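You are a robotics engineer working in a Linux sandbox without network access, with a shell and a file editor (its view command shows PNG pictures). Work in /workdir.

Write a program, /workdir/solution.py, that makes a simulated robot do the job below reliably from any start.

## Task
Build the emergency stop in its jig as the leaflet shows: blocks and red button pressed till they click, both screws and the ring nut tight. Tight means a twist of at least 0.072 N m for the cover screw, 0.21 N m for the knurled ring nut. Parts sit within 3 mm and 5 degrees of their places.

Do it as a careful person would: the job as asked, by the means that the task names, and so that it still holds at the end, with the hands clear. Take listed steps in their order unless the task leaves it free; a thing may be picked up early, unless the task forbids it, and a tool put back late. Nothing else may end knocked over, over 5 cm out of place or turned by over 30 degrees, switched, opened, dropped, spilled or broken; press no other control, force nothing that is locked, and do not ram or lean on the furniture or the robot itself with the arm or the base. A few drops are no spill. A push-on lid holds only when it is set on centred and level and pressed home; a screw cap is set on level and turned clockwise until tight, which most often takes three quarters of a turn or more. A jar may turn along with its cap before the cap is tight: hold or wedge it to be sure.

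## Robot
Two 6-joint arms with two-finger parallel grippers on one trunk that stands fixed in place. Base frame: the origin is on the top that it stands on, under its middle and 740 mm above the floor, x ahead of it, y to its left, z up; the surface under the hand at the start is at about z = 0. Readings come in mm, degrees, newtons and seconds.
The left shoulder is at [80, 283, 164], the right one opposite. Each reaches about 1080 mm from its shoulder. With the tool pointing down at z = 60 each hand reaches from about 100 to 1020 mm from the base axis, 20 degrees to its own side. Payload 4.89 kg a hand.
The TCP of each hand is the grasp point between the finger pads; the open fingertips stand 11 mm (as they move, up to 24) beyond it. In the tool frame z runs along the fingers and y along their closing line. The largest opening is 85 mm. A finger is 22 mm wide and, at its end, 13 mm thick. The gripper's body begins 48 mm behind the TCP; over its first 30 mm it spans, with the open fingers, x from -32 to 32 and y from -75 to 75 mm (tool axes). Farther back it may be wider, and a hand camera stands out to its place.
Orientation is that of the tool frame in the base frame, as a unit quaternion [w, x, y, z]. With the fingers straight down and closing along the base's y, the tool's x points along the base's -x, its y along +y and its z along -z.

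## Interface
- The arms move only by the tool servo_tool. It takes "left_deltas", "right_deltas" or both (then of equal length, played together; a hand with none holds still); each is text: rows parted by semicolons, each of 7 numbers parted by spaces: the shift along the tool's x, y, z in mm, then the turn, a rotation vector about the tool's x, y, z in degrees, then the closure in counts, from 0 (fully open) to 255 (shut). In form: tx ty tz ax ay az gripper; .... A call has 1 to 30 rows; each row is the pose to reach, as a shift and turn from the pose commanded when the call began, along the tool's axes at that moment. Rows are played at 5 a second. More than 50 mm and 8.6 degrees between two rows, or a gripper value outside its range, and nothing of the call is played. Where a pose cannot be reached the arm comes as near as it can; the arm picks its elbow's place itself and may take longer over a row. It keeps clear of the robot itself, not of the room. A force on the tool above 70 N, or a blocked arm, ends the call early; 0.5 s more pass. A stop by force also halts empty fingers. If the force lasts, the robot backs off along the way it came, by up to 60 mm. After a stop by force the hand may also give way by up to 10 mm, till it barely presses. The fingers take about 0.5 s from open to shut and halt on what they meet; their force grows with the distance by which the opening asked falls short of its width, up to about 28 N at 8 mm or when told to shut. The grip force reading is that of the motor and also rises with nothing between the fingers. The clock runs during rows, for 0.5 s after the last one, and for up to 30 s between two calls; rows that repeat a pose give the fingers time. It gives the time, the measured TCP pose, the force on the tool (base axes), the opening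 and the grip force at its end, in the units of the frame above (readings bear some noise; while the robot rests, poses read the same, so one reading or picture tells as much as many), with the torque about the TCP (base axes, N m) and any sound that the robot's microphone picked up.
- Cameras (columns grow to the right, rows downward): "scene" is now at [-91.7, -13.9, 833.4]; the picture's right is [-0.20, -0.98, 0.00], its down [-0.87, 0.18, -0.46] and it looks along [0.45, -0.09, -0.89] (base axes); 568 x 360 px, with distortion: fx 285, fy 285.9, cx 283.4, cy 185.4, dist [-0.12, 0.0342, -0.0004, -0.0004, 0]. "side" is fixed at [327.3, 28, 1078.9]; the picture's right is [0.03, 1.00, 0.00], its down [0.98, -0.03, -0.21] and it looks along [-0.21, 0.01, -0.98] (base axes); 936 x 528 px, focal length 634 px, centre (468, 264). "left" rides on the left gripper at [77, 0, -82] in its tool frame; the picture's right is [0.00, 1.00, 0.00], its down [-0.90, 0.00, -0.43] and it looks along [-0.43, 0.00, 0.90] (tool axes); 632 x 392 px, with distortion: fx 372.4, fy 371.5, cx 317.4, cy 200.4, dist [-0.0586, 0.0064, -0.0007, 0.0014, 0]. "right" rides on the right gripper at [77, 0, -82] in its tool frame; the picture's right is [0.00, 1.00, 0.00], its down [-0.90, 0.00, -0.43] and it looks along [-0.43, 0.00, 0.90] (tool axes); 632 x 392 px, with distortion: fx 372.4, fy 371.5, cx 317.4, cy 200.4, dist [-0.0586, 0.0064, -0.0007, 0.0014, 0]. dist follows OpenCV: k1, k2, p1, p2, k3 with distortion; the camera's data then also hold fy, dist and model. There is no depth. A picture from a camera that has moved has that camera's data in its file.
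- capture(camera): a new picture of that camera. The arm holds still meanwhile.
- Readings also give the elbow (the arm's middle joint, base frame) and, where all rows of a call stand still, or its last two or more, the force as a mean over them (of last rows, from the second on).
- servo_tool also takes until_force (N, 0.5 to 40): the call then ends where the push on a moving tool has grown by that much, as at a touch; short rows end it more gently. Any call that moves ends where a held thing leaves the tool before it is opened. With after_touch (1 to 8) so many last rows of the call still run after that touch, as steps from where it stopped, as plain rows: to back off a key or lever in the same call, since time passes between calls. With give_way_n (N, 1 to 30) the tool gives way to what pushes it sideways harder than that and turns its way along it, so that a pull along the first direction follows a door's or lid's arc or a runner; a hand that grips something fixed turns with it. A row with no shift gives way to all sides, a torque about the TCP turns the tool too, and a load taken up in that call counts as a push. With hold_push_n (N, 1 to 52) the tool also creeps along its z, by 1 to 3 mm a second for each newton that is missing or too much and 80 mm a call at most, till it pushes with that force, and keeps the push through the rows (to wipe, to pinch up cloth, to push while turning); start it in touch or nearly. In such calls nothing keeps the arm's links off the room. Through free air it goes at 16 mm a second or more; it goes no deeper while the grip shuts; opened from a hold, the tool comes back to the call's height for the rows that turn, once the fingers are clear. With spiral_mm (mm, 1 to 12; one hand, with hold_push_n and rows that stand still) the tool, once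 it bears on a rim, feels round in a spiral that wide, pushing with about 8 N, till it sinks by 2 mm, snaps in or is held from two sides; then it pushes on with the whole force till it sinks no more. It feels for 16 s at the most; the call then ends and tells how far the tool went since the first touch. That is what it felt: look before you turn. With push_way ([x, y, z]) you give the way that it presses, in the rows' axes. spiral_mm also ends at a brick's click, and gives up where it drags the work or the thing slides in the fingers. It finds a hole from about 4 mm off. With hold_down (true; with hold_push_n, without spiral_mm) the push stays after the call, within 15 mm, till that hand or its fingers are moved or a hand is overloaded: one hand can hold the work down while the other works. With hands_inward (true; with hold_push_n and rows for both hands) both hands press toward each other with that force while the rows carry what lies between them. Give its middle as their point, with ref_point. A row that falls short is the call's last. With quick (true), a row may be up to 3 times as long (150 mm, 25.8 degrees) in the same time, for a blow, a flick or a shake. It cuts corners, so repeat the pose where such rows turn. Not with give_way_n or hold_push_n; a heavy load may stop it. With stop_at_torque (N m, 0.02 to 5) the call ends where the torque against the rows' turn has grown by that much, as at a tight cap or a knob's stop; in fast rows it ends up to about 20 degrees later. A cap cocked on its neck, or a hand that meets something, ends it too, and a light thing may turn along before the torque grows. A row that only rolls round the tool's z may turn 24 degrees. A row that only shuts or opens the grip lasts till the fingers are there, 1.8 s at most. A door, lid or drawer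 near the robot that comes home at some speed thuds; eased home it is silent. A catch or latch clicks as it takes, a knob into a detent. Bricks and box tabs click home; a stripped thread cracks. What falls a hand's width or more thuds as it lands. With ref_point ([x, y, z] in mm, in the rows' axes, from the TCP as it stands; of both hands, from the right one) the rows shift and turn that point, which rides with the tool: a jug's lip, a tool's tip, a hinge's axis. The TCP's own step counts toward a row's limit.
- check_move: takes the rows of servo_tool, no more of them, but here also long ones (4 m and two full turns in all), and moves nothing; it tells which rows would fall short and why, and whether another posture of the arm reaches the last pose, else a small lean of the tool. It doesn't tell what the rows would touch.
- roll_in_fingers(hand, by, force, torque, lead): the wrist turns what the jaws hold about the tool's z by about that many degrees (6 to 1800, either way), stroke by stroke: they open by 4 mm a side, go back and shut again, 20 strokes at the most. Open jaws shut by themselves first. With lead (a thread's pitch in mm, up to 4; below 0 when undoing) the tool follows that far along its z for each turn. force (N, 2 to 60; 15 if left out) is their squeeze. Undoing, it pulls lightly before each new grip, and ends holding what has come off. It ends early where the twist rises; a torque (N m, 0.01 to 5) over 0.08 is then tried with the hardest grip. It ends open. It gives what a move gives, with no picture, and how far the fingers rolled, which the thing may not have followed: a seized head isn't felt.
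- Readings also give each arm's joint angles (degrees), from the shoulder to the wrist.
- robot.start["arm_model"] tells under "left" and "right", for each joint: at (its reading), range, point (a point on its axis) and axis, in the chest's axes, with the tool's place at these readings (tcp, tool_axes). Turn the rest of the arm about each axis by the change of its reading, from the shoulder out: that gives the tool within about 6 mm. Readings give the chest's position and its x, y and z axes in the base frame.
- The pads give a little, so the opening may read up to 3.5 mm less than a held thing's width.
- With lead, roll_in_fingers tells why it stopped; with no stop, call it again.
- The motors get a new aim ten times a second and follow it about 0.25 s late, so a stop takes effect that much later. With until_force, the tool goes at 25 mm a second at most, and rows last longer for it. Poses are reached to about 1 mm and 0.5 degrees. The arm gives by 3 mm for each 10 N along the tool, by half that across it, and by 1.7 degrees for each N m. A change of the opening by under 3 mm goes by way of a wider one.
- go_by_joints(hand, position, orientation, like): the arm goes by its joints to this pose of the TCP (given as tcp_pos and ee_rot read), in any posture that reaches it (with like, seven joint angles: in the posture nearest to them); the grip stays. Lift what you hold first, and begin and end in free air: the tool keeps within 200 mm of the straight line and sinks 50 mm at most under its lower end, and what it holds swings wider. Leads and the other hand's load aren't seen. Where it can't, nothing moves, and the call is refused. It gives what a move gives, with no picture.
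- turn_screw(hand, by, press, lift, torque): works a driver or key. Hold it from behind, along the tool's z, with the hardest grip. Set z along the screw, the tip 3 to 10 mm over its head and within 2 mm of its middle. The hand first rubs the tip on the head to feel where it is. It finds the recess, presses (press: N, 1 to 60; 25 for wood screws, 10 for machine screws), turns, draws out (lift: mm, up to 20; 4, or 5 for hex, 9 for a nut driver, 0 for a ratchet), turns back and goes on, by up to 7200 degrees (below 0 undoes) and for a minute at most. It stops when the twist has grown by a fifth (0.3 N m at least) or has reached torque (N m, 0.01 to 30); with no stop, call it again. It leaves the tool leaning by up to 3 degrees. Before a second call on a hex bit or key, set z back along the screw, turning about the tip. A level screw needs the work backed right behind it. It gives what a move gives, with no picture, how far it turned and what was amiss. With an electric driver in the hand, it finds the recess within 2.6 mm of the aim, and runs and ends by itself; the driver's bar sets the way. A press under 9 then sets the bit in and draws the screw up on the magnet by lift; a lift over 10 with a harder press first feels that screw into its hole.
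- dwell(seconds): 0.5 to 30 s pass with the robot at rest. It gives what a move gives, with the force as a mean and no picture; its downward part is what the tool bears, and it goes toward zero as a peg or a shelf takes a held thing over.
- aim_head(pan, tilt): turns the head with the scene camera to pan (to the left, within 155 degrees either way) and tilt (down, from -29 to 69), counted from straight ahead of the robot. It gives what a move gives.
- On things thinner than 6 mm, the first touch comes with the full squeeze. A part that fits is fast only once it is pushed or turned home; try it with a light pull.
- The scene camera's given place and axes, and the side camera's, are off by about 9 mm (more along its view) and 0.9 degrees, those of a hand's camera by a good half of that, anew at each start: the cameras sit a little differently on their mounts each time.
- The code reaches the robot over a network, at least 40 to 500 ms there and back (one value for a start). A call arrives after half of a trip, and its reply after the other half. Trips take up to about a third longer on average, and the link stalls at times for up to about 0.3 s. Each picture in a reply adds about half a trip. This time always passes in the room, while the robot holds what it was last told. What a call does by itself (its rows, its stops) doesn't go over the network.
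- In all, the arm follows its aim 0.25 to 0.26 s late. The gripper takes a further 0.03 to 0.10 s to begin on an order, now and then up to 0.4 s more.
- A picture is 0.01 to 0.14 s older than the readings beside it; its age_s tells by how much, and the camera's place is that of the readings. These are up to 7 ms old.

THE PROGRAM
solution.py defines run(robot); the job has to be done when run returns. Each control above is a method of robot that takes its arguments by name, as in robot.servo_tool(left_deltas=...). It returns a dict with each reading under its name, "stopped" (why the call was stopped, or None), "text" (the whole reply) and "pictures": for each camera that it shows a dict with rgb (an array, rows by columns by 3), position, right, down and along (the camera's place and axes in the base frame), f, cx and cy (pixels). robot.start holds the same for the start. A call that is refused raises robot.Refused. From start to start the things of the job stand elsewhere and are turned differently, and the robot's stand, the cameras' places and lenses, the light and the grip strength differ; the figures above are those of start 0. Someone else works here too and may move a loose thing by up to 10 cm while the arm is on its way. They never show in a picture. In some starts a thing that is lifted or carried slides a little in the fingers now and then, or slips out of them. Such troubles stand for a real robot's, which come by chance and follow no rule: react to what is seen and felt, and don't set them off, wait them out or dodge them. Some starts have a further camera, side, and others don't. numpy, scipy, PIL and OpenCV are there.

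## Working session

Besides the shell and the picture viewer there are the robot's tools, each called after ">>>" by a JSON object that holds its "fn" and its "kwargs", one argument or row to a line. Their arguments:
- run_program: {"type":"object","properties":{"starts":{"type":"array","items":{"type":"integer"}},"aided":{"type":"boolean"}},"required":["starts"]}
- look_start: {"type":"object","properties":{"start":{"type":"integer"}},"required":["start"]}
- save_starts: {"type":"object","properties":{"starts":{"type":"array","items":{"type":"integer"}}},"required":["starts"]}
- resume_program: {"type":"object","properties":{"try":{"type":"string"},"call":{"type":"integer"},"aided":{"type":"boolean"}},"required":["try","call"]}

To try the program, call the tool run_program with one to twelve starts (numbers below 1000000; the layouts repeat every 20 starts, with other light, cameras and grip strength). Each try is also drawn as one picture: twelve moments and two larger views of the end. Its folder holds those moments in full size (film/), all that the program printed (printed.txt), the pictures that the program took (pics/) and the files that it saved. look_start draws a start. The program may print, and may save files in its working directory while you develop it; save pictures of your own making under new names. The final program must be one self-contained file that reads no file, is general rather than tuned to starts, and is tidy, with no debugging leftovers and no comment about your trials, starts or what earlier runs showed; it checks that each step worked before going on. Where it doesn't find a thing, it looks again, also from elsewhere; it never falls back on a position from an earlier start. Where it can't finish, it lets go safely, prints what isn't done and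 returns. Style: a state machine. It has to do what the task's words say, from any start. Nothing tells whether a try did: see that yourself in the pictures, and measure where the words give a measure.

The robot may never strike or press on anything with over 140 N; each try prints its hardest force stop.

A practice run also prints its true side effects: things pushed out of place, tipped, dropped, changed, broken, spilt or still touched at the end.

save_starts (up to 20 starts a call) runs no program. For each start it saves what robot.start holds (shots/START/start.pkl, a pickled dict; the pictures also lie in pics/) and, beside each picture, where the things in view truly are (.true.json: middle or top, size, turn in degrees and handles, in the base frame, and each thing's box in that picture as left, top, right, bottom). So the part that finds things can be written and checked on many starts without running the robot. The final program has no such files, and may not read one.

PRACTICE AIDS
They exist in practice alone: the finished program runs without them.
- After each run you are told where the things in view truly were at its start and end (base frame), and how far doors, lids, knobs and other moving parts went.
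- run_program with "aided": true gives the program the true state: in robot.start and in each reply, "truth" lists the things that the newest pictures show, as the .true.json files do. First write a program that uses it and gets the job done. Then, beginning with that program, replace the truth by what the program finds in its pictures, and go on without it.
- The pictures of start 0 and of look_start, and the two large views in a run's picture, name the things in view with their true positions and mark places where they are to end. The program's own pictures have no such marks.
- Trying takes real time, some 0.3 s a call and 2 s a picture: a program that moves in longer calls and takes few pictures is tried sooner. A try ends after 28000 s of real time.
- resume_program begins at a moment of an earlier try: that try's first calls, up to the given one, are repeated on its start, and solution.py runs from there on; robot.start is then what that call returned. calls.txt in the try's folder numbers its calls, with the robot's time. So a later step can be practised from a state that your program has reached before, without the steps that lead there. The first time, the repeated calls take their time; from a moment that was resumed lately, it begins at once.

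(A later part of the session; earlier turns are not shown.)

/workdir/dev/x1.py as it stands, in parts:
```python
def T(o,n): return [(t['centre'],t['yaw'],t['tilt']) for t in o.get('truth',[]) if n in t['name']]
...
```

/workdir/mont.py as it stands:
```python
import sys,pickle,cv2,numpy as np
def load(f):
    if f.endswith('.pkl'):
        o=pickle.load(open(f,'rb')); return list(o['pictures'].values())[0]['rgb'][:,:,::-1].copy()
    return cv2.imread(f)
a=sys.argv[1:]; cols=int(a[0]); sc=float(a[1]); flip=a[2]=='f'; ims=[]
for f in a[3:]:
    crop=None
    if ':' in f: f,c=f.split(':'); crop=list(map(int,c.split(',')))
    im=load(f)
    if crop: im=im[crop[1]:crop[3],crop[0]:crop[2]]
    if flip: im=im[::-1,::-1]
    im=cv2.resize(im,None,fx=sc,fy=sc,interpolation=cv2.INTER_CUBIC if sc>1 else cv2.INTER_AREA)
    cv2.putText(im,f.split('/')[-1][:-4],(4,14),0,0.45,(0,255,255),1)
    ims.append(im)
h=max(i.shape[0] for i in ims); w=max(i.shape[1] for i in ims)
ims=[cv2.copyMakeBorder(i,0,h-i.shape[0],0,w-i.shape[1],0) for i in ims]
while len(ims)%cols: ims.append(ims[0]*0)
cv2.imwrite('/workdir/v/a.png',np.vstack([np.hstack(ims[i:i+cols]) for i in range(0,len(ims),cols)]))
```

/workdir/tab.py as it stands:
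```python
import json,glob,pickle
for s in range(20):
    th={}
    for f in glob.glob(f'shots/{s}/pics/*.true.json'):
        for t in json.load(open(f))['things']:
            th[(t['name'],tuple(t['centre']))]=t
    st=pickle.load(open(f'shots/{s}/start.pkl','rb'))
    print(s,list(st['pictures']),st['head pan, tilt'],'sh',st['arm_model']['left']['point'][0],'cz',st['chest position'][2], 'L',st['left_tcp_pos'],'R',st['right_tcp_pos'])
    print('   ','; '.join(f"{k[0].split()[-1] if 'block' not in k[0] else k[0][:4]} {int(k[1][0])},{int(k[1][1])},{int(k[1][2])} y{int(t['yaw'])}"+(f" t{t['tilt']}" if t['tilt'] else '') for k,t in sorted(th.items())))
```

```bash
cd /workdir; python3 tab.py; cat shots/0/pics/000_scene.true.json | head -c 2500; ls shots/0 shots/0/pics start0 start0/pics
```

```text
0 ['scene', 'right', 'left', 'side'] [-11.5, 62.5] sh [60.0, 420.0, 0.0] cz 163.8 L [523.1, 352.4, 290.2] R [558.0, -59.7, 295.9]
    cont 142,218,21 y6; cont 210,-35,21 y177; screwdriver 295,-153,15 y-75; nut 147,-228,36 y93; leaflet 506,51,133 y-87; ring 158,-165,44 y-90; button 95,-245,38 y90; cover 317,147,25 y95; term 121,266,20 y94
1 ['scene', 'right', 'left', 'side'] [4.9, 61.7] sh [60.0, 420.0, 0.0] cz 164.0 L [596.0, 477.1, 287.3] R [474.4, -19.0, 288.1]
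    cont 273,197,21 y-135; cont 302,373,21 y-1; screwdriver 265,-181,15 y-83; nut 158,-239,36 y87; leaflet 475,84,133 y-72; ring 158,-165,44 y-90; button 95,-245,38 y90; case 130,49,20 y-90; cover 160,231,25 y14; term 28,253,20 y35
2 ['scene', 'right', 'left', 'side'] [-7.7, 68.6] sh [60.0, 420.0, 0.0] cz 164.2 L [565.1, 185.2, 274.4] R [610.6, -363.4, 343.4]
    cont -49,-133,21 y75; cont 287,-156,21 y77; screw 210,150,27 y-90; screw 210,190,27 y-90; nut 141,256,36 y-96; ring 142,165,44 y90; button 205,245,38 y-90; cover 32,-181,25 y91; term 265,-93,20 y-158
3 ['scene', 'right', 'left', 'side'] [5.1, 71.7] sh [60.0, 420.0, 0.0] cz 164.1 L [401.7, 507.7, 317.0] R [560.9, 19.0, 309.9]
    cont 16,130,21 y-22; cont 265,68,21 y130; nut 161,-239,36 y93; leaflet 519,36,133 y-95; ring 158,-165,44 y-90; button 95,-245,38 y90; cover 179,265,25 y-65; term 82,302,20 y-158
4 ['scene', 'right', 'left', 'side'] [0.2, 60.6] sh [60.0, 420.0, 0.0] cz 164.1 L [561.7, 310.3, 322.2] R [520.2, -209.9, 341.5]
    cont 64,176,21 y-165; cont 306,101,21 y50; screwdriver 290,-151,15 y-95; nut 158,-245,36 y90; leaflet 507,145,133 y-100; ring 158,-165,44 y-90; button 95,-245,38 y90; cover 269,18,25 y21; term 316,196,20 y166
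5 ['scene', 'right', 'left', 'side'] [6.3, 70.2] sh [60.0, 420.0, 0.0] cz 163.9 L [504.6, 245.1, 340.8] R [521.1, -207.6, 323.8]
    cont 211,183,21 y140; cont 237,118,21 y-125; screwdriver 365,-138,15 y-85; nut 161,-240,36 y100; leaflet 509,141,133 y-88; ring 158,-165,44 y-90; button 95,-245,38 y90; cover 262,-1,25 y-163; term 136,287,20 y73
6 ['scene', 'right', 'left', 'side'] [8.9, 69.6] sh [60.0, 420.0, 0.0] cz 164.2 L [456.4, 130.7, 264.6] R [477.0, -295.6, 314.0]
    cont 226,78,21 y-53; cont 278,158,21 y64; screwdriver 253,-224,15 y-110; nut 157,-239,36 y103; leaflet 514,145,133 y-77; ring 158,-165,44 y-90; button 95,-245,38 y90; case 130,49,20 y-90; cover 268,245,25 y172; term 302,-1,20 y-77
7 ['scene', 'right', 'left', 'side'] [-1.4, 71.7] sh [60.0, 420.0, 0.0] cz 164.1 L [423.3, 580.4, 265.4] R [383.5, 62.6, 323.8]
    cont 39,174,21 y145; cont 69,263,21 y-167; screw 90,-190,27 y90; screw 90,-150,27 y90; screwdriver 274,-215,15 y-76; nut 159,-248,36 y101; leaflet 457,-54,133 y-83; ring 158,-165,44 y-90; button 95,-245,38 y90; case 130,49,20 y-90; cover 234,230,25 y-103; term 13,284,20 y-68
8 ['scene', 'right', 'left', 'side'] [-2.2, 71.5] sh [60.0, 420.0, 0.0] cz 163.7 L [547.9, 121.1, 293.6] R [533.1, -287.8, 271.0]
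    cont 192,-266,21 y-154; cont 253,-245,21 y-23; nut 152,226,36 y-90; ring 142,165,44 y90; button 205,245,38 y-90; cover 85,-219,25 y134; term 268,-116,20 y136
9 ['scene', 'right', 'left', 'side'] [-10.6, 70.9] sh [60.0, 420.0, 0.0] cz 164.1 L [625.1, 157.8, 292.4] R [576.3, -325.8, 331.3]
    cont 170,-72,21 y49; cont 210,144,21 y-85; screwdriver 290,-219,15 y-64; nut 148,-249,36 y96; leaflet 517,28,133 y-77; ring 158,-165,44 y-90; button 95,-245,38 y90; cover 253,82,25 y-176; term 132,257,20 y60
10 ['scene', 'right', 'left', 'side'] [-7.7, 63.2] sh [60.0, 420.0, 0.0] cz 163.9 L [521.1, 208.3, 263.2] R [527.0, -192.2, 289.5]
    cont 217,163,21 y-89; cont 248,226,21 y6; screwdriver 322,-133,15 y-76; nut 155,-231,36 y117; leaflet 516,-10,133 y-99; ring 158,-165,44 y-90; button 95,-245,38 y90; cover 290,55,25 y-61; term 110,195,20 y-63
11 ['scene', 'right', 'left', 'side'] [-12.6, 61.8] sh [60.0, 420.0, 0.0] cz 164.0 L [474.7, 0.8, 277.3] R [519.3, -597.0, 273.5]
    cont 83,-195,21 y-59; cont 179,-215,21 y24; nut 196,195,36 y-89; ring 192,115,44 y90; button 255,195,38 y-90; case 220,-99,20 y90; cover 306,-444,25 y21; term 58,-111,20 y-163
12 ['scene', 'right', 'left', 'side'] [22.4, 63.0] sh [60.0, 420.0, 0.0] cz 164.1 L [478.3, 510.3, 326.4] R [471.6, 52.7, 286.7]
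    cont -6,283,21 y9; cont 227,179,21 y-34; screw 90,-190,27 y90; screw 90,-150,27 y90; screwdriver 253,-75,15 y-101; nut 164,-254,36 y-58; leaflet 477,12,133 y-87; ring 158,-165,44 y-90; button 95,-245,38 y90; case 130,49,20 y-90; cover 234,420,25 y-156; term 93,201,20 y-178
13 ['scene', 'right', 'left', 'side'] [14.4, 61.5] sh [60.0, 420.0, 0.0] cz 164.1 L [465.8, 93.0, 263.3] R [478.5, -292.9, 253.9]
    cont 64,241,21 y-150; cont 218,-35,21 y118; screwdriver 279,-126,15 y-83; nut 153,-226,36 y95; leaflet 523,16,133 y-85; ring 158,-165,44 y-90; button 95,-245,38 y90; case 130,49,20 y-90; cover 291,141,25 y133; term 46,185,20 y37
14 ['scene', 'right', 'left', 'side'] [29.9, 68.2] sh [60.0, 420.0, 0.0] cz 164.0 L [454.2, 620.5, 278.2] R [465.9, 90.4, 290.7]
    cont -4,159,21 y168; cont 280,128,21 y-174; screwdriver 246,-111,15 y-81; nut 161,-132,36 y89; leaflet 449,42,133 y-82; ring 158,-65,44 y-90; button 95,-145,38 y90; case 130,149,20 y-90; cover 271,350,25 y-1; term 24,259,20 y-56
15 ['scene', 'right', 'left', 'side'] [-26.5, 67.9] sh [60.0, 420.0, 0.0] cz 164.0 L [531.8, 178.2, 317.0] R [598.7, -347.8, 335.0]
    cont 228,193,21 y27; cont 232,-23,21 y145; nut 160,-238,36 y-9; leaflet 481,126,133 y-98; ring 158,-165,44 y-90; button 95,-245,38 y90; cover 98,230,25 y-22; term 227,47,20 y173
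16 ['scene', 'right', 'left', 'side'] [-1.3, 70.7] sh [60.0, 420.0, 0.0] cz 164.0 L [590.8, 386.6, 310.2] R [560.4, -244.9, 336.0]
    cont 253,-402,21 y-58; cont 317,-174,21 y114; nut 188,280,36 y-126; ring 192,215,44 y90; button 255,295,38 y-90; cover 90,-115,25 y49; term 218,97,20 y54
17 ['scene', 'right', 'left', 'side'] [-0.2, 70.6] sh [60.0, 420.0, 0.0] cz 163.9 L [388.6, -0.7, 349.6] R [422.6, -466.6, 270.8]
    cont 105,-292,21 y167; cont 315,-386,21 y92; nut 146,248,36 y27; ring 142,165,44 y90; button 205,245,38 y-90; case 170,-49,20 y90; cover 267,-263,25 y-63; term 84,-178,20 y117
18 ['scene', 'right', 'left', 'side'] [3.7, 70.6] sh [60.0, 420.0, 0.0] cz 163.9 L [501.6, 252.0, 342.2] R [503.9, -246.5, 249.8]
    cont 62,242,21 y28; cont 218,215,21 y-34; screwdriver 307,-180,15 y-55; nut 154,-241,36 y73; leaflet 517,54,133 y-87; ring 158,-165,44 y-90; button 95,-245,38 y90; cover 263,54,25 y52; term 31,87,20 y19
19 ['scene', 'right', 'left', 'side'] [0.7, 68.4] sh [60.0, 420.0, 0.0] cz 163.8 L [634.0, 341.9, 311.8] R [523.6, -201.5, 300.1]
    cont 234,153,21 y-123; cont 334,222,21 y28; screwdriver 237,-174,15 y-99; nut 155,-238,36 y91; leaflet 512,101,133 y-82; ring 158,-165,44 y-90; button 95,-245,38 y90; cover 161,244,25 y-97; term 270,2,20 y-40
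{"time_s": 0.0, "things": [{"name": "switch cover", "centre": [317.0, 147.0, 25.0], "size": [112.0, 58.0, 50.0], "yaw": 95.0, "tilt": 0, "foot_top_z": [0.0, 50.0], "box": [194, 190, 234, 220]}, {"name": "legend ring", "centre": [158.0, -165.0, 44.0], "size": [54.0, 54.0, 4.0], "yaw": -90.0, "tilt": 0, "foot_top_z": [42.0, 46.0], "box": [314, 221, 333, 239]}, {"name": "contact block", "centre": [142.0, 218.0, 21.0], "size": [14.0, 32.0, 42.0], "yaw": 6.0, "tilt": 0, "foot_top_z": [0.0, 42.0], "box": [187, 257, 202, 268]}, {"name": "contact block", "centre": [210.0, -35.0, 21.0], "size": [14.0, 32.0, 42.0], "yaw": 177.0, "tilt": 0, "foot_top_z": [0.0, 42.0], "box": [270, 220, 282, 230]}, {"name": "terminal block", "centre": [121.0, 266.0, 20.0], "size": [12.0, 38.0, 40.0], "yaw": 94.0, "tilt": 0, "foot_top_z": [0.0, 40.0], "box": [179, 266, 184, 281]}, {"name": "knurled ring nut", "centre": [147.0, -228.0, 36.0], "size": [32.0, 32.0, 11.0], "yaw": 93.0, "tilt": 0, "foot_top_z": [30.0, 41.0], "box": [339, 224, 350, 236]}, {"name": "mushroom button", "centre": [95.0, -245.0, 38.0], "size": [40.0, 40.0, 36.0], "yaw": 90.0, "tilt": 0, "foot_top_z": [20.0, 57.0], "box": [349, 238, 364, 252]}, {"name": "leaflet", "centre": [506.0, 51.0, 133.0], "size": [420.0, 193.0, 265.0], "yaw": -87.0, "tilt": 0, "foot_top_z": [0.0, 265.0], "box": [146, 72, 302, 190]}, {"name": "cross screwdriver", "centre": [295.0, -153.0, 15.0], "size": [204.0, 34.0, 31.0], "yaw": -75.0, "tilt": 0, "foot_top_z": [0.0, 31.0], "handles": [[280.0, -99.0, 15.0]], "box": [279, 183, 335, 211]}]}shots/0:
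pics
start.pkl

shots/0/pics:
000_left.json
000_left.png
000_left.true.json
000_right.json
000_right.png
000_right.true.json
000_scene.json
000_scene.png
000_scene.true.json
000_side.json
000_side.png
000_side.true.json

start0:
pics

start0/pics:
000_left.json
000_left.png
000_right.json
000_right.png
000_scene.json
000_scene.png
000_side.json
000_side.png
```

View /workdir/start0/pics/000_side.png

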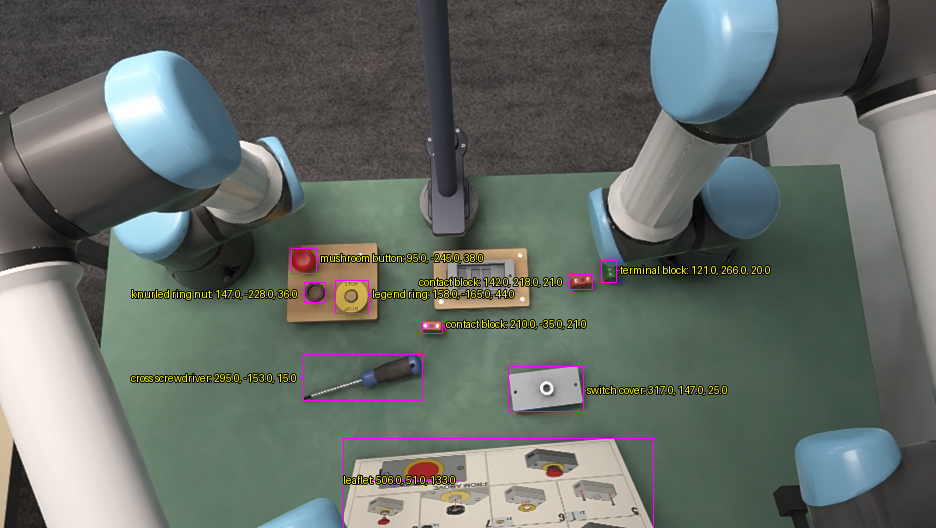

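View /workdir/start0/pics/000_scene.png

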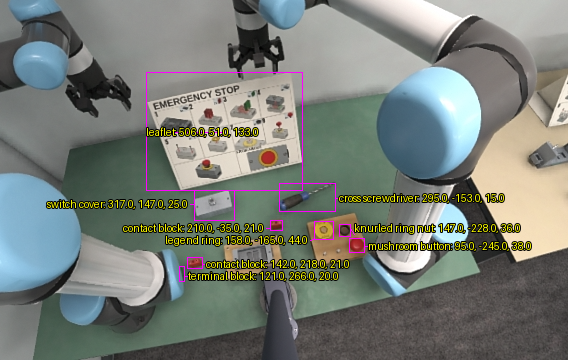

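```bash
cd /workdir; cat dev/x1.py; ls runs/004_start6 runs/003_start0 | head -100; python3 - <<'E'
import pickle
st=pickle.load(open('shots/0/start.pkl','rb'))
for k,v in st.items():
    if k=='pictures':
        for c,p in v.items(): print(c,{a:(b if a!='rgb' else b.shape) for a,b in p.items()})
    elif k=='text': pass
    else: print(k,v)
E
```

```text
def T(o,n): return [(t['centre'],t['yaw'],t['tilt']) for t in o.get('truth',[]) if n in t['name']]
def run(robot):
    b=B(robot); h='left'; b.grip[h]=255; reset(b,h)
    for i in range(14):
        o=b.rel(h,[0,0,-1]); b.show(h); log(T(o,'button'))
        if o[h+'_contact_force'][2]>32: break
    b.cap(h,'b6')
    b.setgrip(h,cnt(56),3); b.rel(h,[0,0,40]); log(T(b.cap(h,'b7'),'button'))
    b.look(h,[130,50,80],170,yaw=180,pitch=40); b.cap(h,'b8')
runs/003_start0:
calls.txt
film
film.png
g000.pkl
g064.pkl
g128.pkl
g160.pkl
g192.pkl
g224.pkl
g255.pkl
j00.pkl
j01.pkl
j02.pkl
j03.pkl
j04.pkl
j05.pkl
j06.pkl
j07.pkl
j08.pkl
j09.pkl
j10.pkl
j11.pkl
j12.pkl
pics
printed.txt
solution.py

runs/004_start6:
c0.pkl
c1.pkl
c2.pkl
c3.pkl
calls.txt
film
film.png
gr0.pkl
gr1.pkl
gr2.pkl
gr3.pkl
j0.pkl
j1.pkl
j2.pkl
j3.pkl
j4.pkl
j5.pkl
j6.pkl
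m0.pkl
m1.pkl
pics
printed.txt
solution.py
t0.pkl
t1.pkl
t2.pkl
t3.pkl
v0.pkl
v1.pkl
v2.pkl
v3.pkl
y0.pkl
y1.pkl
y2.pkl
stopped None
t 0.0
left_tcp_pos [523.1, 352.4, 290.2]
left_ee_rot [0.0, 0.0, 1.0, 0.0]
left_contact_force [0.3, 0.0, -0.8]
left_wrist_torque [0.01, -0.04, -0.01]
left_width 85.4
left_gripper_force 0.0
left_joint angles [-8.3, -5.4, 0.0, 103.4, 98.0, 90.0, -8.3]
left_elbow [25.8, 406.5, 586.9]
right_tcp_pos [558.0, -59.7, 295.9]
right_ee_rot [0.0, 0.0, 1.0, 0.0]
right_contact_force [0.2, 0.2, 0.9]
right_wrist_torque [0.02, -0.04, 0.02]
right_width 85.2
right_gripper_force 0.0
right_joint angles [23.3, 14.9, 0.0, 80.4, 95.4, 90.0, 23.3]
right_elbow [157.9, -369.0, 576.3]
chest position [0.0, 0.1, 163.8]
chest axes [[1.0, 0.0, 0.0], [0.0, 1.0, 0.0], [0.0, 0.0, 1.0]]
head pan, tilt [-11.5, 62.5]
scene {'position': array([-91.7, -13.9, 833.4]), 'right': array([-0.1993, -0.9799,  0.    ]), 'down': array([-0.869 ,  0.1767, -0.4622]), 'along': array([ 0.453 , -0.0921, -0.8868]), 'f': 285.0, 'cx': 283.4, 'cy': 185.4, 'fy': 285.9, 'dist': array([-0.12  ,  0.0342, -0.0004, -0.0004,  0.    ]), 'model': 'radial', 'age_s': 0.019, 'rgb': (360, 568, 3)}
right {'position': array([480.5, -60.2, 377.6]), 'right': array([-1.e-04,  1.e+00,  3.e-04]), 'down': array([0.9028, 0.    , 0.43  ]), 'along': array([ 4.300e-01,  2.000e-04, -9.028e-01]), 'f': 372.4, 'cx': 317.4, 'cy': 200.4, 'fy': 371.5, 'dist': array([-0.0586,  0.0064, -0.0007,  0.0014,  0.    ]), 'model': 'radial', 'age_s': 0.021, 'rgb': (392, 632, 3)}
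left {'position': array([446.3, 352.8, 370.9]), 'right': array([-0.e+00,  1.e+00,  1.e-04]), 'down': array([0.9032, 0.    , 0.4293]), 'along': array([ 4.293e-01,  2.000e-04, -9.032e-01]), 'f': 372.4, 'cx': 317.4, 'cy': 200.4, 'fy': 371.5, 'dist': array([-0.0586,  0.0064, -0.0007,  0.0014,  0.    ]), 'model': 'radial', 'age_s': 0.034, 'rgb': (392, 632, 3)}
side {'position': array([ 327.3,   28. , 1078.9]), 'right': array([0.0281, 0.9996, 0.    ]), 'down': array([ 0.9765, -0.0274, -0.214 ]), 'along': array([-0.2139,  0.006 , -0.9768]), 'f': 634.3, 'cx': 468.0, 'cy': 264.0, 'age_s': 0.072, 'rgb': (528, 936, 3)}
arm_model {'left': {'at': [-8.35, -5.38, 0.0, 103.43, 98.05, 90.0, -8.35], 'range': [[-170.0, 170.0], [-95.0, 112.0], [0.0, 0.0], [2.0, 164.0], [-66.0, 273.0], [-170.0, 170.0], [-175.0, 175.0]], 'point': [[60.0, 420.0, 0.0], [80.0, 283.5, 0.0], [80.0, 283.5, 0.0], [21.6, 407.3, 423.2], [405.6, 463.7, 368.3], [424.0, 338.0, 368.3], [523.0, 352.5, 268.3]], 'axis': [[0.0, 0.0, -1.0], [-0.1452, 0.9894, 0.0], [0.0, 0.0, 0.0], [-0.1452, 0.9894, 0.0], [0.1452, -0.9894, 0.0], [0.9894, 0.1452, 0.0], [0.0, 0.0001, 1.0]], 'slides': [False, False, False, False, False, False, False], 'tcp': [523.0, 352.5, 126.2], 'tool_axes': [[-1.0, 0.0, 0.0], [0.0, 1.0, -0.0001], [0.0, -0.0001, -1.0]]}, 'right': {'at': [23.3, 14.92, 0.0, 80.45, 95.39, 90.01, 23.29], 'range': [[-170.0, 170.0], [-95.0, 112.0], [0.0, 0.0], [2.0, 164.0], [-66.0, 273.0], [-170.0, 170.0], [-175.0, 175.0]], 'point': [[60.0, -420.0, 0.0], [5.4, -293.3, 0.0], [5.4, -293.3, 0.0], [157.7, -370.3, 410.7], [516.2, -215.9, 374.0], [465.9, -99.3, 374.0], [557.8, -59.7, 274.1]], 'axis': [[0.0, 0.0, 1.0], [-0.3956, 0.9184, 0.0], [0.0, 0.0, 0.0], [-0.3956, 0.9184, 0.0], [0.3956, -0.9184, 0.0], [-0.9184, -0.3956, -0.0005], [0.0005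, 0.0001, -1.0]], 'slides': [False, False, False, False, False, False, False], 'tcp': [557.9, -59.7, 132.0], 'tool_axes': [[-1.0, -0.0002, -0.0005], [-0.0002, 1.0, 0.0001], [0.0005, 0.0001, -1.0]]}}
```

```bash
cd /workdir; R=runs/004_start6; python3 mont.py 3 0.8 n $R/j0.pkl $R/c0.pkl $R/t0.pkl $R/v0.pkl $R/y0.pkl $R/gr0.pkl $R/m0.pkl $R/t2.pkl $R/j3.pkl
```

```text
(no output)
```

View /workdir/v/a.png

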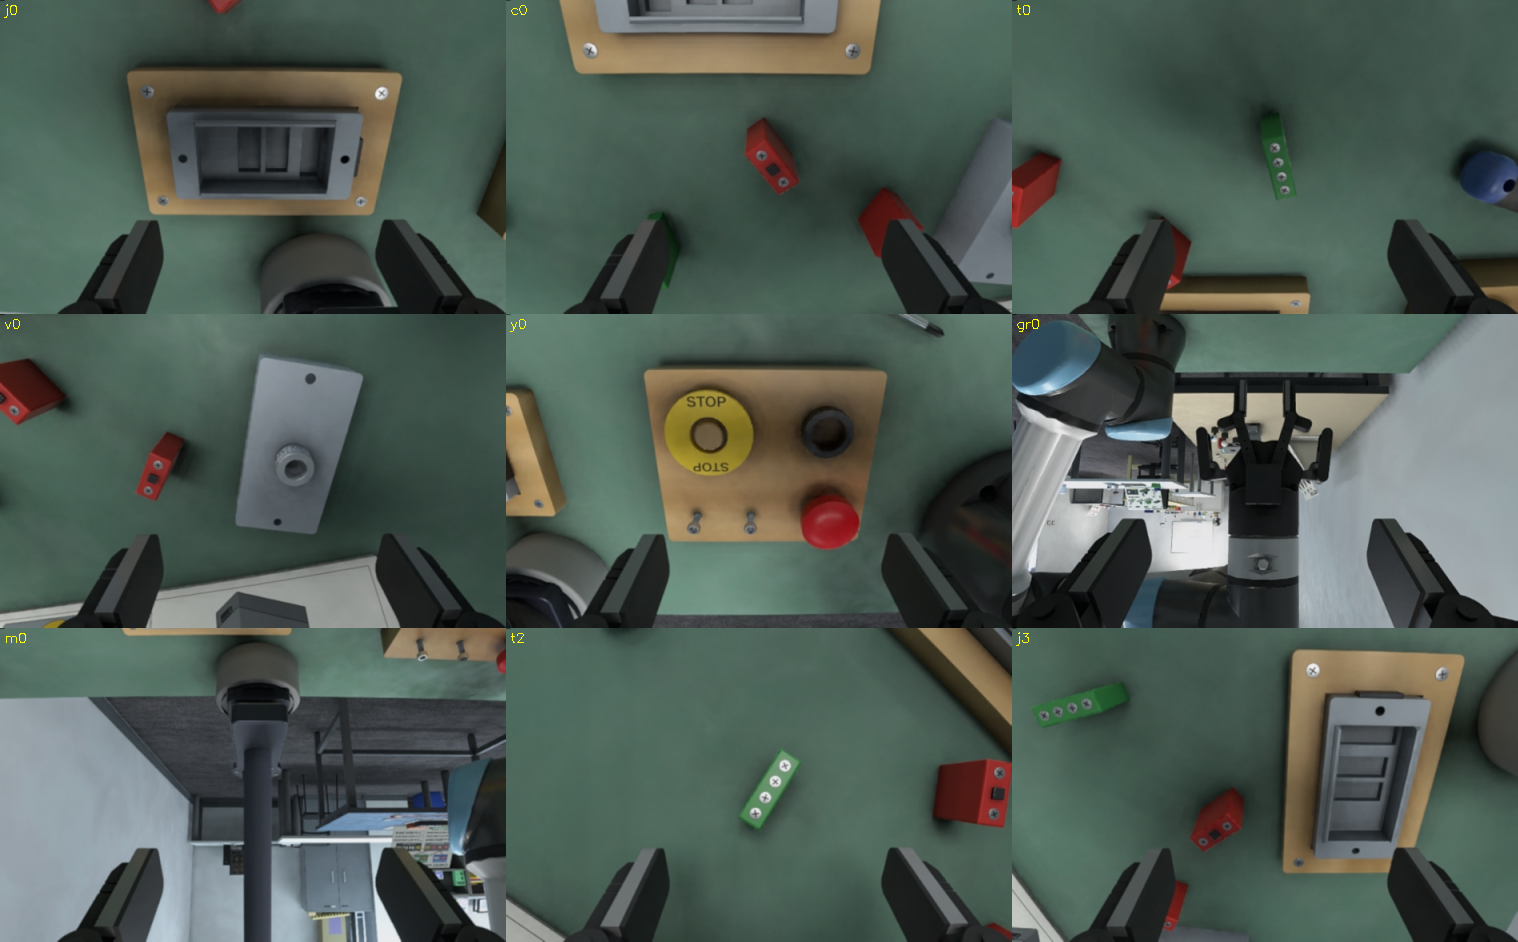

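```bash
cd /workdir; ls v pics runs/002_start0 runs/002_start0/pics | head -60
```

```text
pics:

runs/002_start0:
calls.txt
film
film.png
l0.pkl
l1.pkl
l2.pkl
l3.pkl
l4.pkl
l5.pkl
p0.pkl
p1.pkl
p2.pkl
p3.pkl
p4.pkl
pics
printed.txt
solution.py

runs/002_start0/pics:
000_left.json
000_left.png
000_right.json
000_right.png
000_scene.json
000_scene.png
000_side.json
000_side.png
004_right.json
004_right.png
007_right.json
007_right.png
009_right.json
009_right.png
011_right.json
011_right.png
013_right.json
013_right.png
016_right.json
016_right.png
019_right.json
019_right.png
023_right.json
023_right.png
026_right.json
026_right.png
030_right.json
030_right.png
034_right.json
034_right.png

v:
a.png
```

```bash
cd /workdir; R=runs/002_start0; python3 mont.py 3 1.0 f $R/l0.pkl $R/l1.pkl $R/l2.pkl $R/l3.pkl $R/l4.pkl $R/l5.pkl
```

```text
(no output)
```

View /workdir/v/a.png

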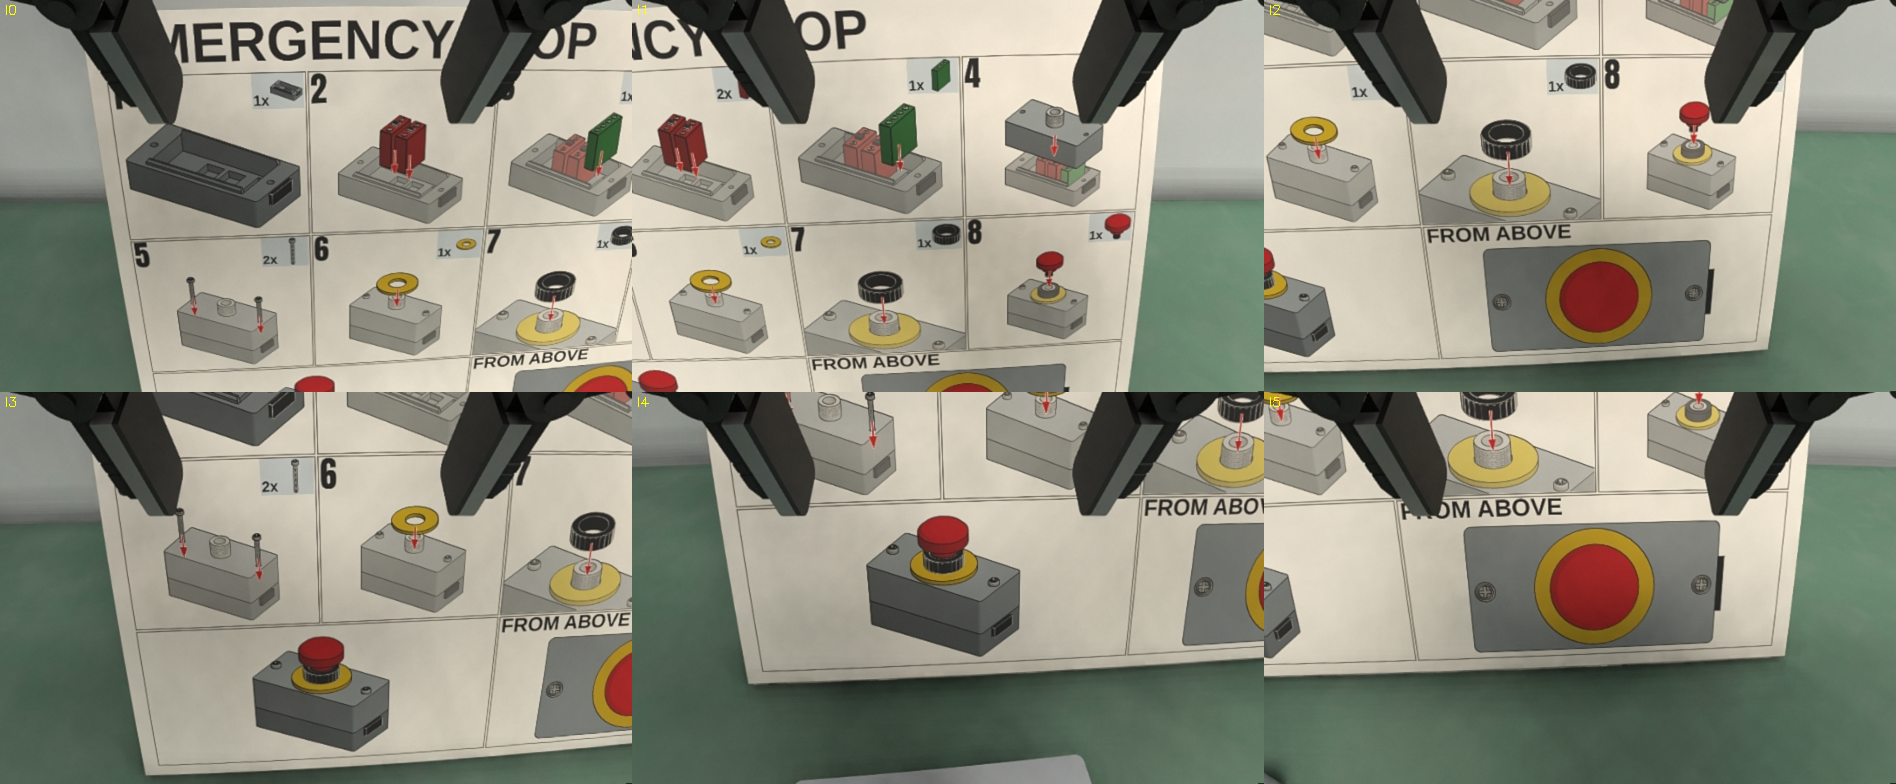

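```bash
cd /workdir; cat > t.py <<'E'
import pickle,glob,numpy as np
from scipy.spatial.transform import Rotation as Rot
np.set_printoptions(precision=2,suppress=True,linewidth=160)
def qR(q): return Rot.from_quat([q[1],q[2],q[3],q[0]]).as_matrix()
def mount(o,h):
    c=o['pictures'][h]; R=qR(o[h+'_ee_rot']); p=np.array(o[h+'_tcp_pos']); C=np.array([c['right'],c['down'],c['along']]).T
    C0=np.array([[0,1,0],[-.903,0,-.4297],[-.4297,0,.903]]).T
    return R.T@(c['position']-p), Rot.from_matrix(C0.T@R.T@C).as_rotvec(degrees=True), c['position']-p-R@[76.8,0,-81.3], c['f'],c['rgb'].shape
for s in range(0,20,2):
    o=pickle.load(open(f'shots/{s}/start.pkl','rb'))
    print(s,*mount(o,'left')[:2],*mount(o,'right'))
for f in sorted(glob.glob('runs/004_start6/*.pkl'))+sorted(glob.glob('runs/025_start6/*.pkl')):
    o=pickle.load(open(f,'rb')); h=list(o['pictures'])[0]
    if h in('left','right'): print(f[-8:],h,*mount(o,h)[1:3])
E
python3 t.py
```

```text
0 [ 76.8   0.4 -80.7] [0.03 0.01 0.  ] [ 77.5  -0.5 -81.7] [-0.02  0.01  0.  ] [-0.7 -0.5  0.4] 372.4 (392, 632, 3)
2 [ 76.7  -0.2 -80.9] [-0.02  0.03 -0.05] [ 77.24  -0.13 -81.75] [ 0.03  0.1  -0.03] [-0.44 -0.12  0.45] 372.4 (392, 632, 3)
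4 [ 76.7  -0.4 -80.7] [-0.08 -0.03  0.01] [ 77.1   0.5 -81.7] [-0.08 -0.01  0.02] [-0.3  0.5  0.4] 372.4 (392, 632, 3)
6 [ 76.7   0.3 -80.6] [-0.07 -0.03 -0.01] [ 77.4  -0.5 -81.8] [-0.1  -0.01  0.01] [-0.6 -0.5  0.5] 372.4 (392, 632, 3)
8 [ 77.    0.2 -81.1] [-0.15 -0.06 -0.01] [ 76.5  -0.4 -81.9] [-0.19 -0.07  0.02] [ 0.3 -0.4  0.6] 372.4 (392, 632, 3)
10 [ 77.    0.1 -80.8] [ 0.08 -0.03 -0.05] [ 77.1  -0.4 -81.5] [ 0.11 -0.   -0.05] [-0.3 -0.4  0.2] 372.4 (392, 632, 3)
12 [ 77.1  -0.3 -80.9] [-0.1   0.05 -0.05] [ 77.8   0.2 -81.1] [-0.1   0.04 -0.05] [-1.   0.2 -0.2] 372.4 (392, 632, 3)
14 [ 76.7   0.3 -80.8] [-0.06 -0.02 -0.06] [ 77.3  -0.4 -81.8] [-0.06  0.01 -0.05] [-0.5 -0.4  0.5] 372.4 (392, 632, 3)
16 [ 77.2   0.8 -80.9] [-0.01  0.03 -0.01] [ 76.7  -0.6 -81.6] [-0.01  0.03 -0.01] [ 0.1 -0.6  0.3] 372.4 (392, 632, 3)
18 [ 76.8  -0.3 -80.8] [-0.07  0.02 -0.  ] [ 77.3   0.2 -81.7] [-0.05  0.01 -0.01] [-0.5  0.2  0.4] 372.4 (392, 632, 3)
6/c0.pkl right [-0.05  0.07  0.01] [-0.21 -0.57  0.56]
6/c1.pkl right [-0.05  0.04  0.12] [-0.01 -0.68  0.66]
6/c2.pkl right [ 0.02 -0.03  0.06] [ 0.07 -0.6   0.72]
6/c3.pkl right [-0.05 -0.06  0.02] [-0.19 -0.69  0.84]
/gr0.pkl left [-0.03 -0.08 -0.01] [ 0.45  0.56 -0.79]
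/gr1.pkl left [-0.02 -0.07 -0.01] [ 0.35  0.56 -0.89]
/gr2.pkl left [-0.02 -0.08 -0.01] [ 0.35  0.56 -0.79]
/gr3.pkl left [-0.02 -0.08 -0.01] [ 0.35  0.56 -0.79]
6/j0.pkl right [0.03 0.   0.03] [-0.2  -0.47  0.6 ]
6/j1.pkl right [-0.02  0.05  0.02] [-0.1  -0.35  0.9 ]
6/j2.pkl right [ 0.05  0.01 -0.03] [ 0.01 -0.52  0.86]
6/j3.pkl right [-0.   -0.09  0.02] [-0.44 -0.47  0.32]
6/j4.pkl right [-0.07  0.03  0.04] [-0.12 -0.75  0.56]
6/j5.pkl right [ 0.04 -0.11  0.01] [-0.26 -0.46  0.56]
6/j6.pkl right [-0.08 -0.13 -0.01] [-0.27 -0.75  0.58]
6/m0.pkl right [0.04 0.03 0.05] [ 0.07 -0.53  0.38]
6/m1.pkl right [ 0.07  0.06 -0.01] [-0.01 -0.77  0.5 ]
6/t0.pkl right [ 0.06 -0.06  0.01] [ 0.05 -0.34  0.62]
6/t1.pkl right [ 0.09  0.01 -0.05] [ 0.1  -0.51  0.71]
6/t2.pkl right [-0.05 -0.02 -0.11] [-0.34 -0.46  0.64]
6/t3.pkl right [-0.02 -0.02  0.03] [-0.49 -0.47  0.74]
6/v0.pkl right [-0.09  0.13  0.02] [-0.01 -0.97  0.62]
6/v1.pkl right [-0.01  0.    0.05] [ 0.13 -0.66  0.47]
6/v2.pkl right [-0.01  0.   -0.03] [ 0.04 -0.5   0.22]
6/v3.pkl right [-0.1  -0.02 -0.02] [ 0.02 -0.82  0.49]
6/y0.pkl right [-0.01 -0.06  0.08] [-0.02 -0.59  0.31]
6/y1.pkl right [ 0.05 -0.   -0.01] [-0.16 -0.53  0.48]
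6/y2.pkl right [-0.08  0.03 -0.01] [-0.03 -0.57  0.3 ]
6/n0.pkl left [-0.14 -0.06 -0.05] [ 0.3  1.  -0.4]
6/n1.pkl left [ 0.05  0.07 -0.04] [-0.28  0.47 -0.48]
6/n2.pkl left [ 0.04  0.09 -0.03] [-0.18  0.47 -0.38]
6/n3.pkl left [ 0.07  0.07 -0.02] [ 0.12  0.17 -0.68]
6/n4.pkl left [-0.05  0.02 -0.05] [-0.07  0.61 -0.71]
6/n5.pkl left [-0.06  0.   -0.07] [-0.07  0.61 -0.41]
6/o0.pkl left [-0.04 -0.02 -0.03] [ 0.05  0.49 -0.42]
6/o1.pkl left [-0.1   0.05  0.07] [ 0.02  0.27 -0.53]
6/o2.pkl left [-0.1   0.05  0.07] [ 0.02  0.17 -0.53]
6/o3.pkl left [-0.1   0.05  0.07] [ 0.02  0.27 -0.53]
6/o4.pkl left [-0.1   0.05  0.07] [ 0.02  0.27 -0.53]
```

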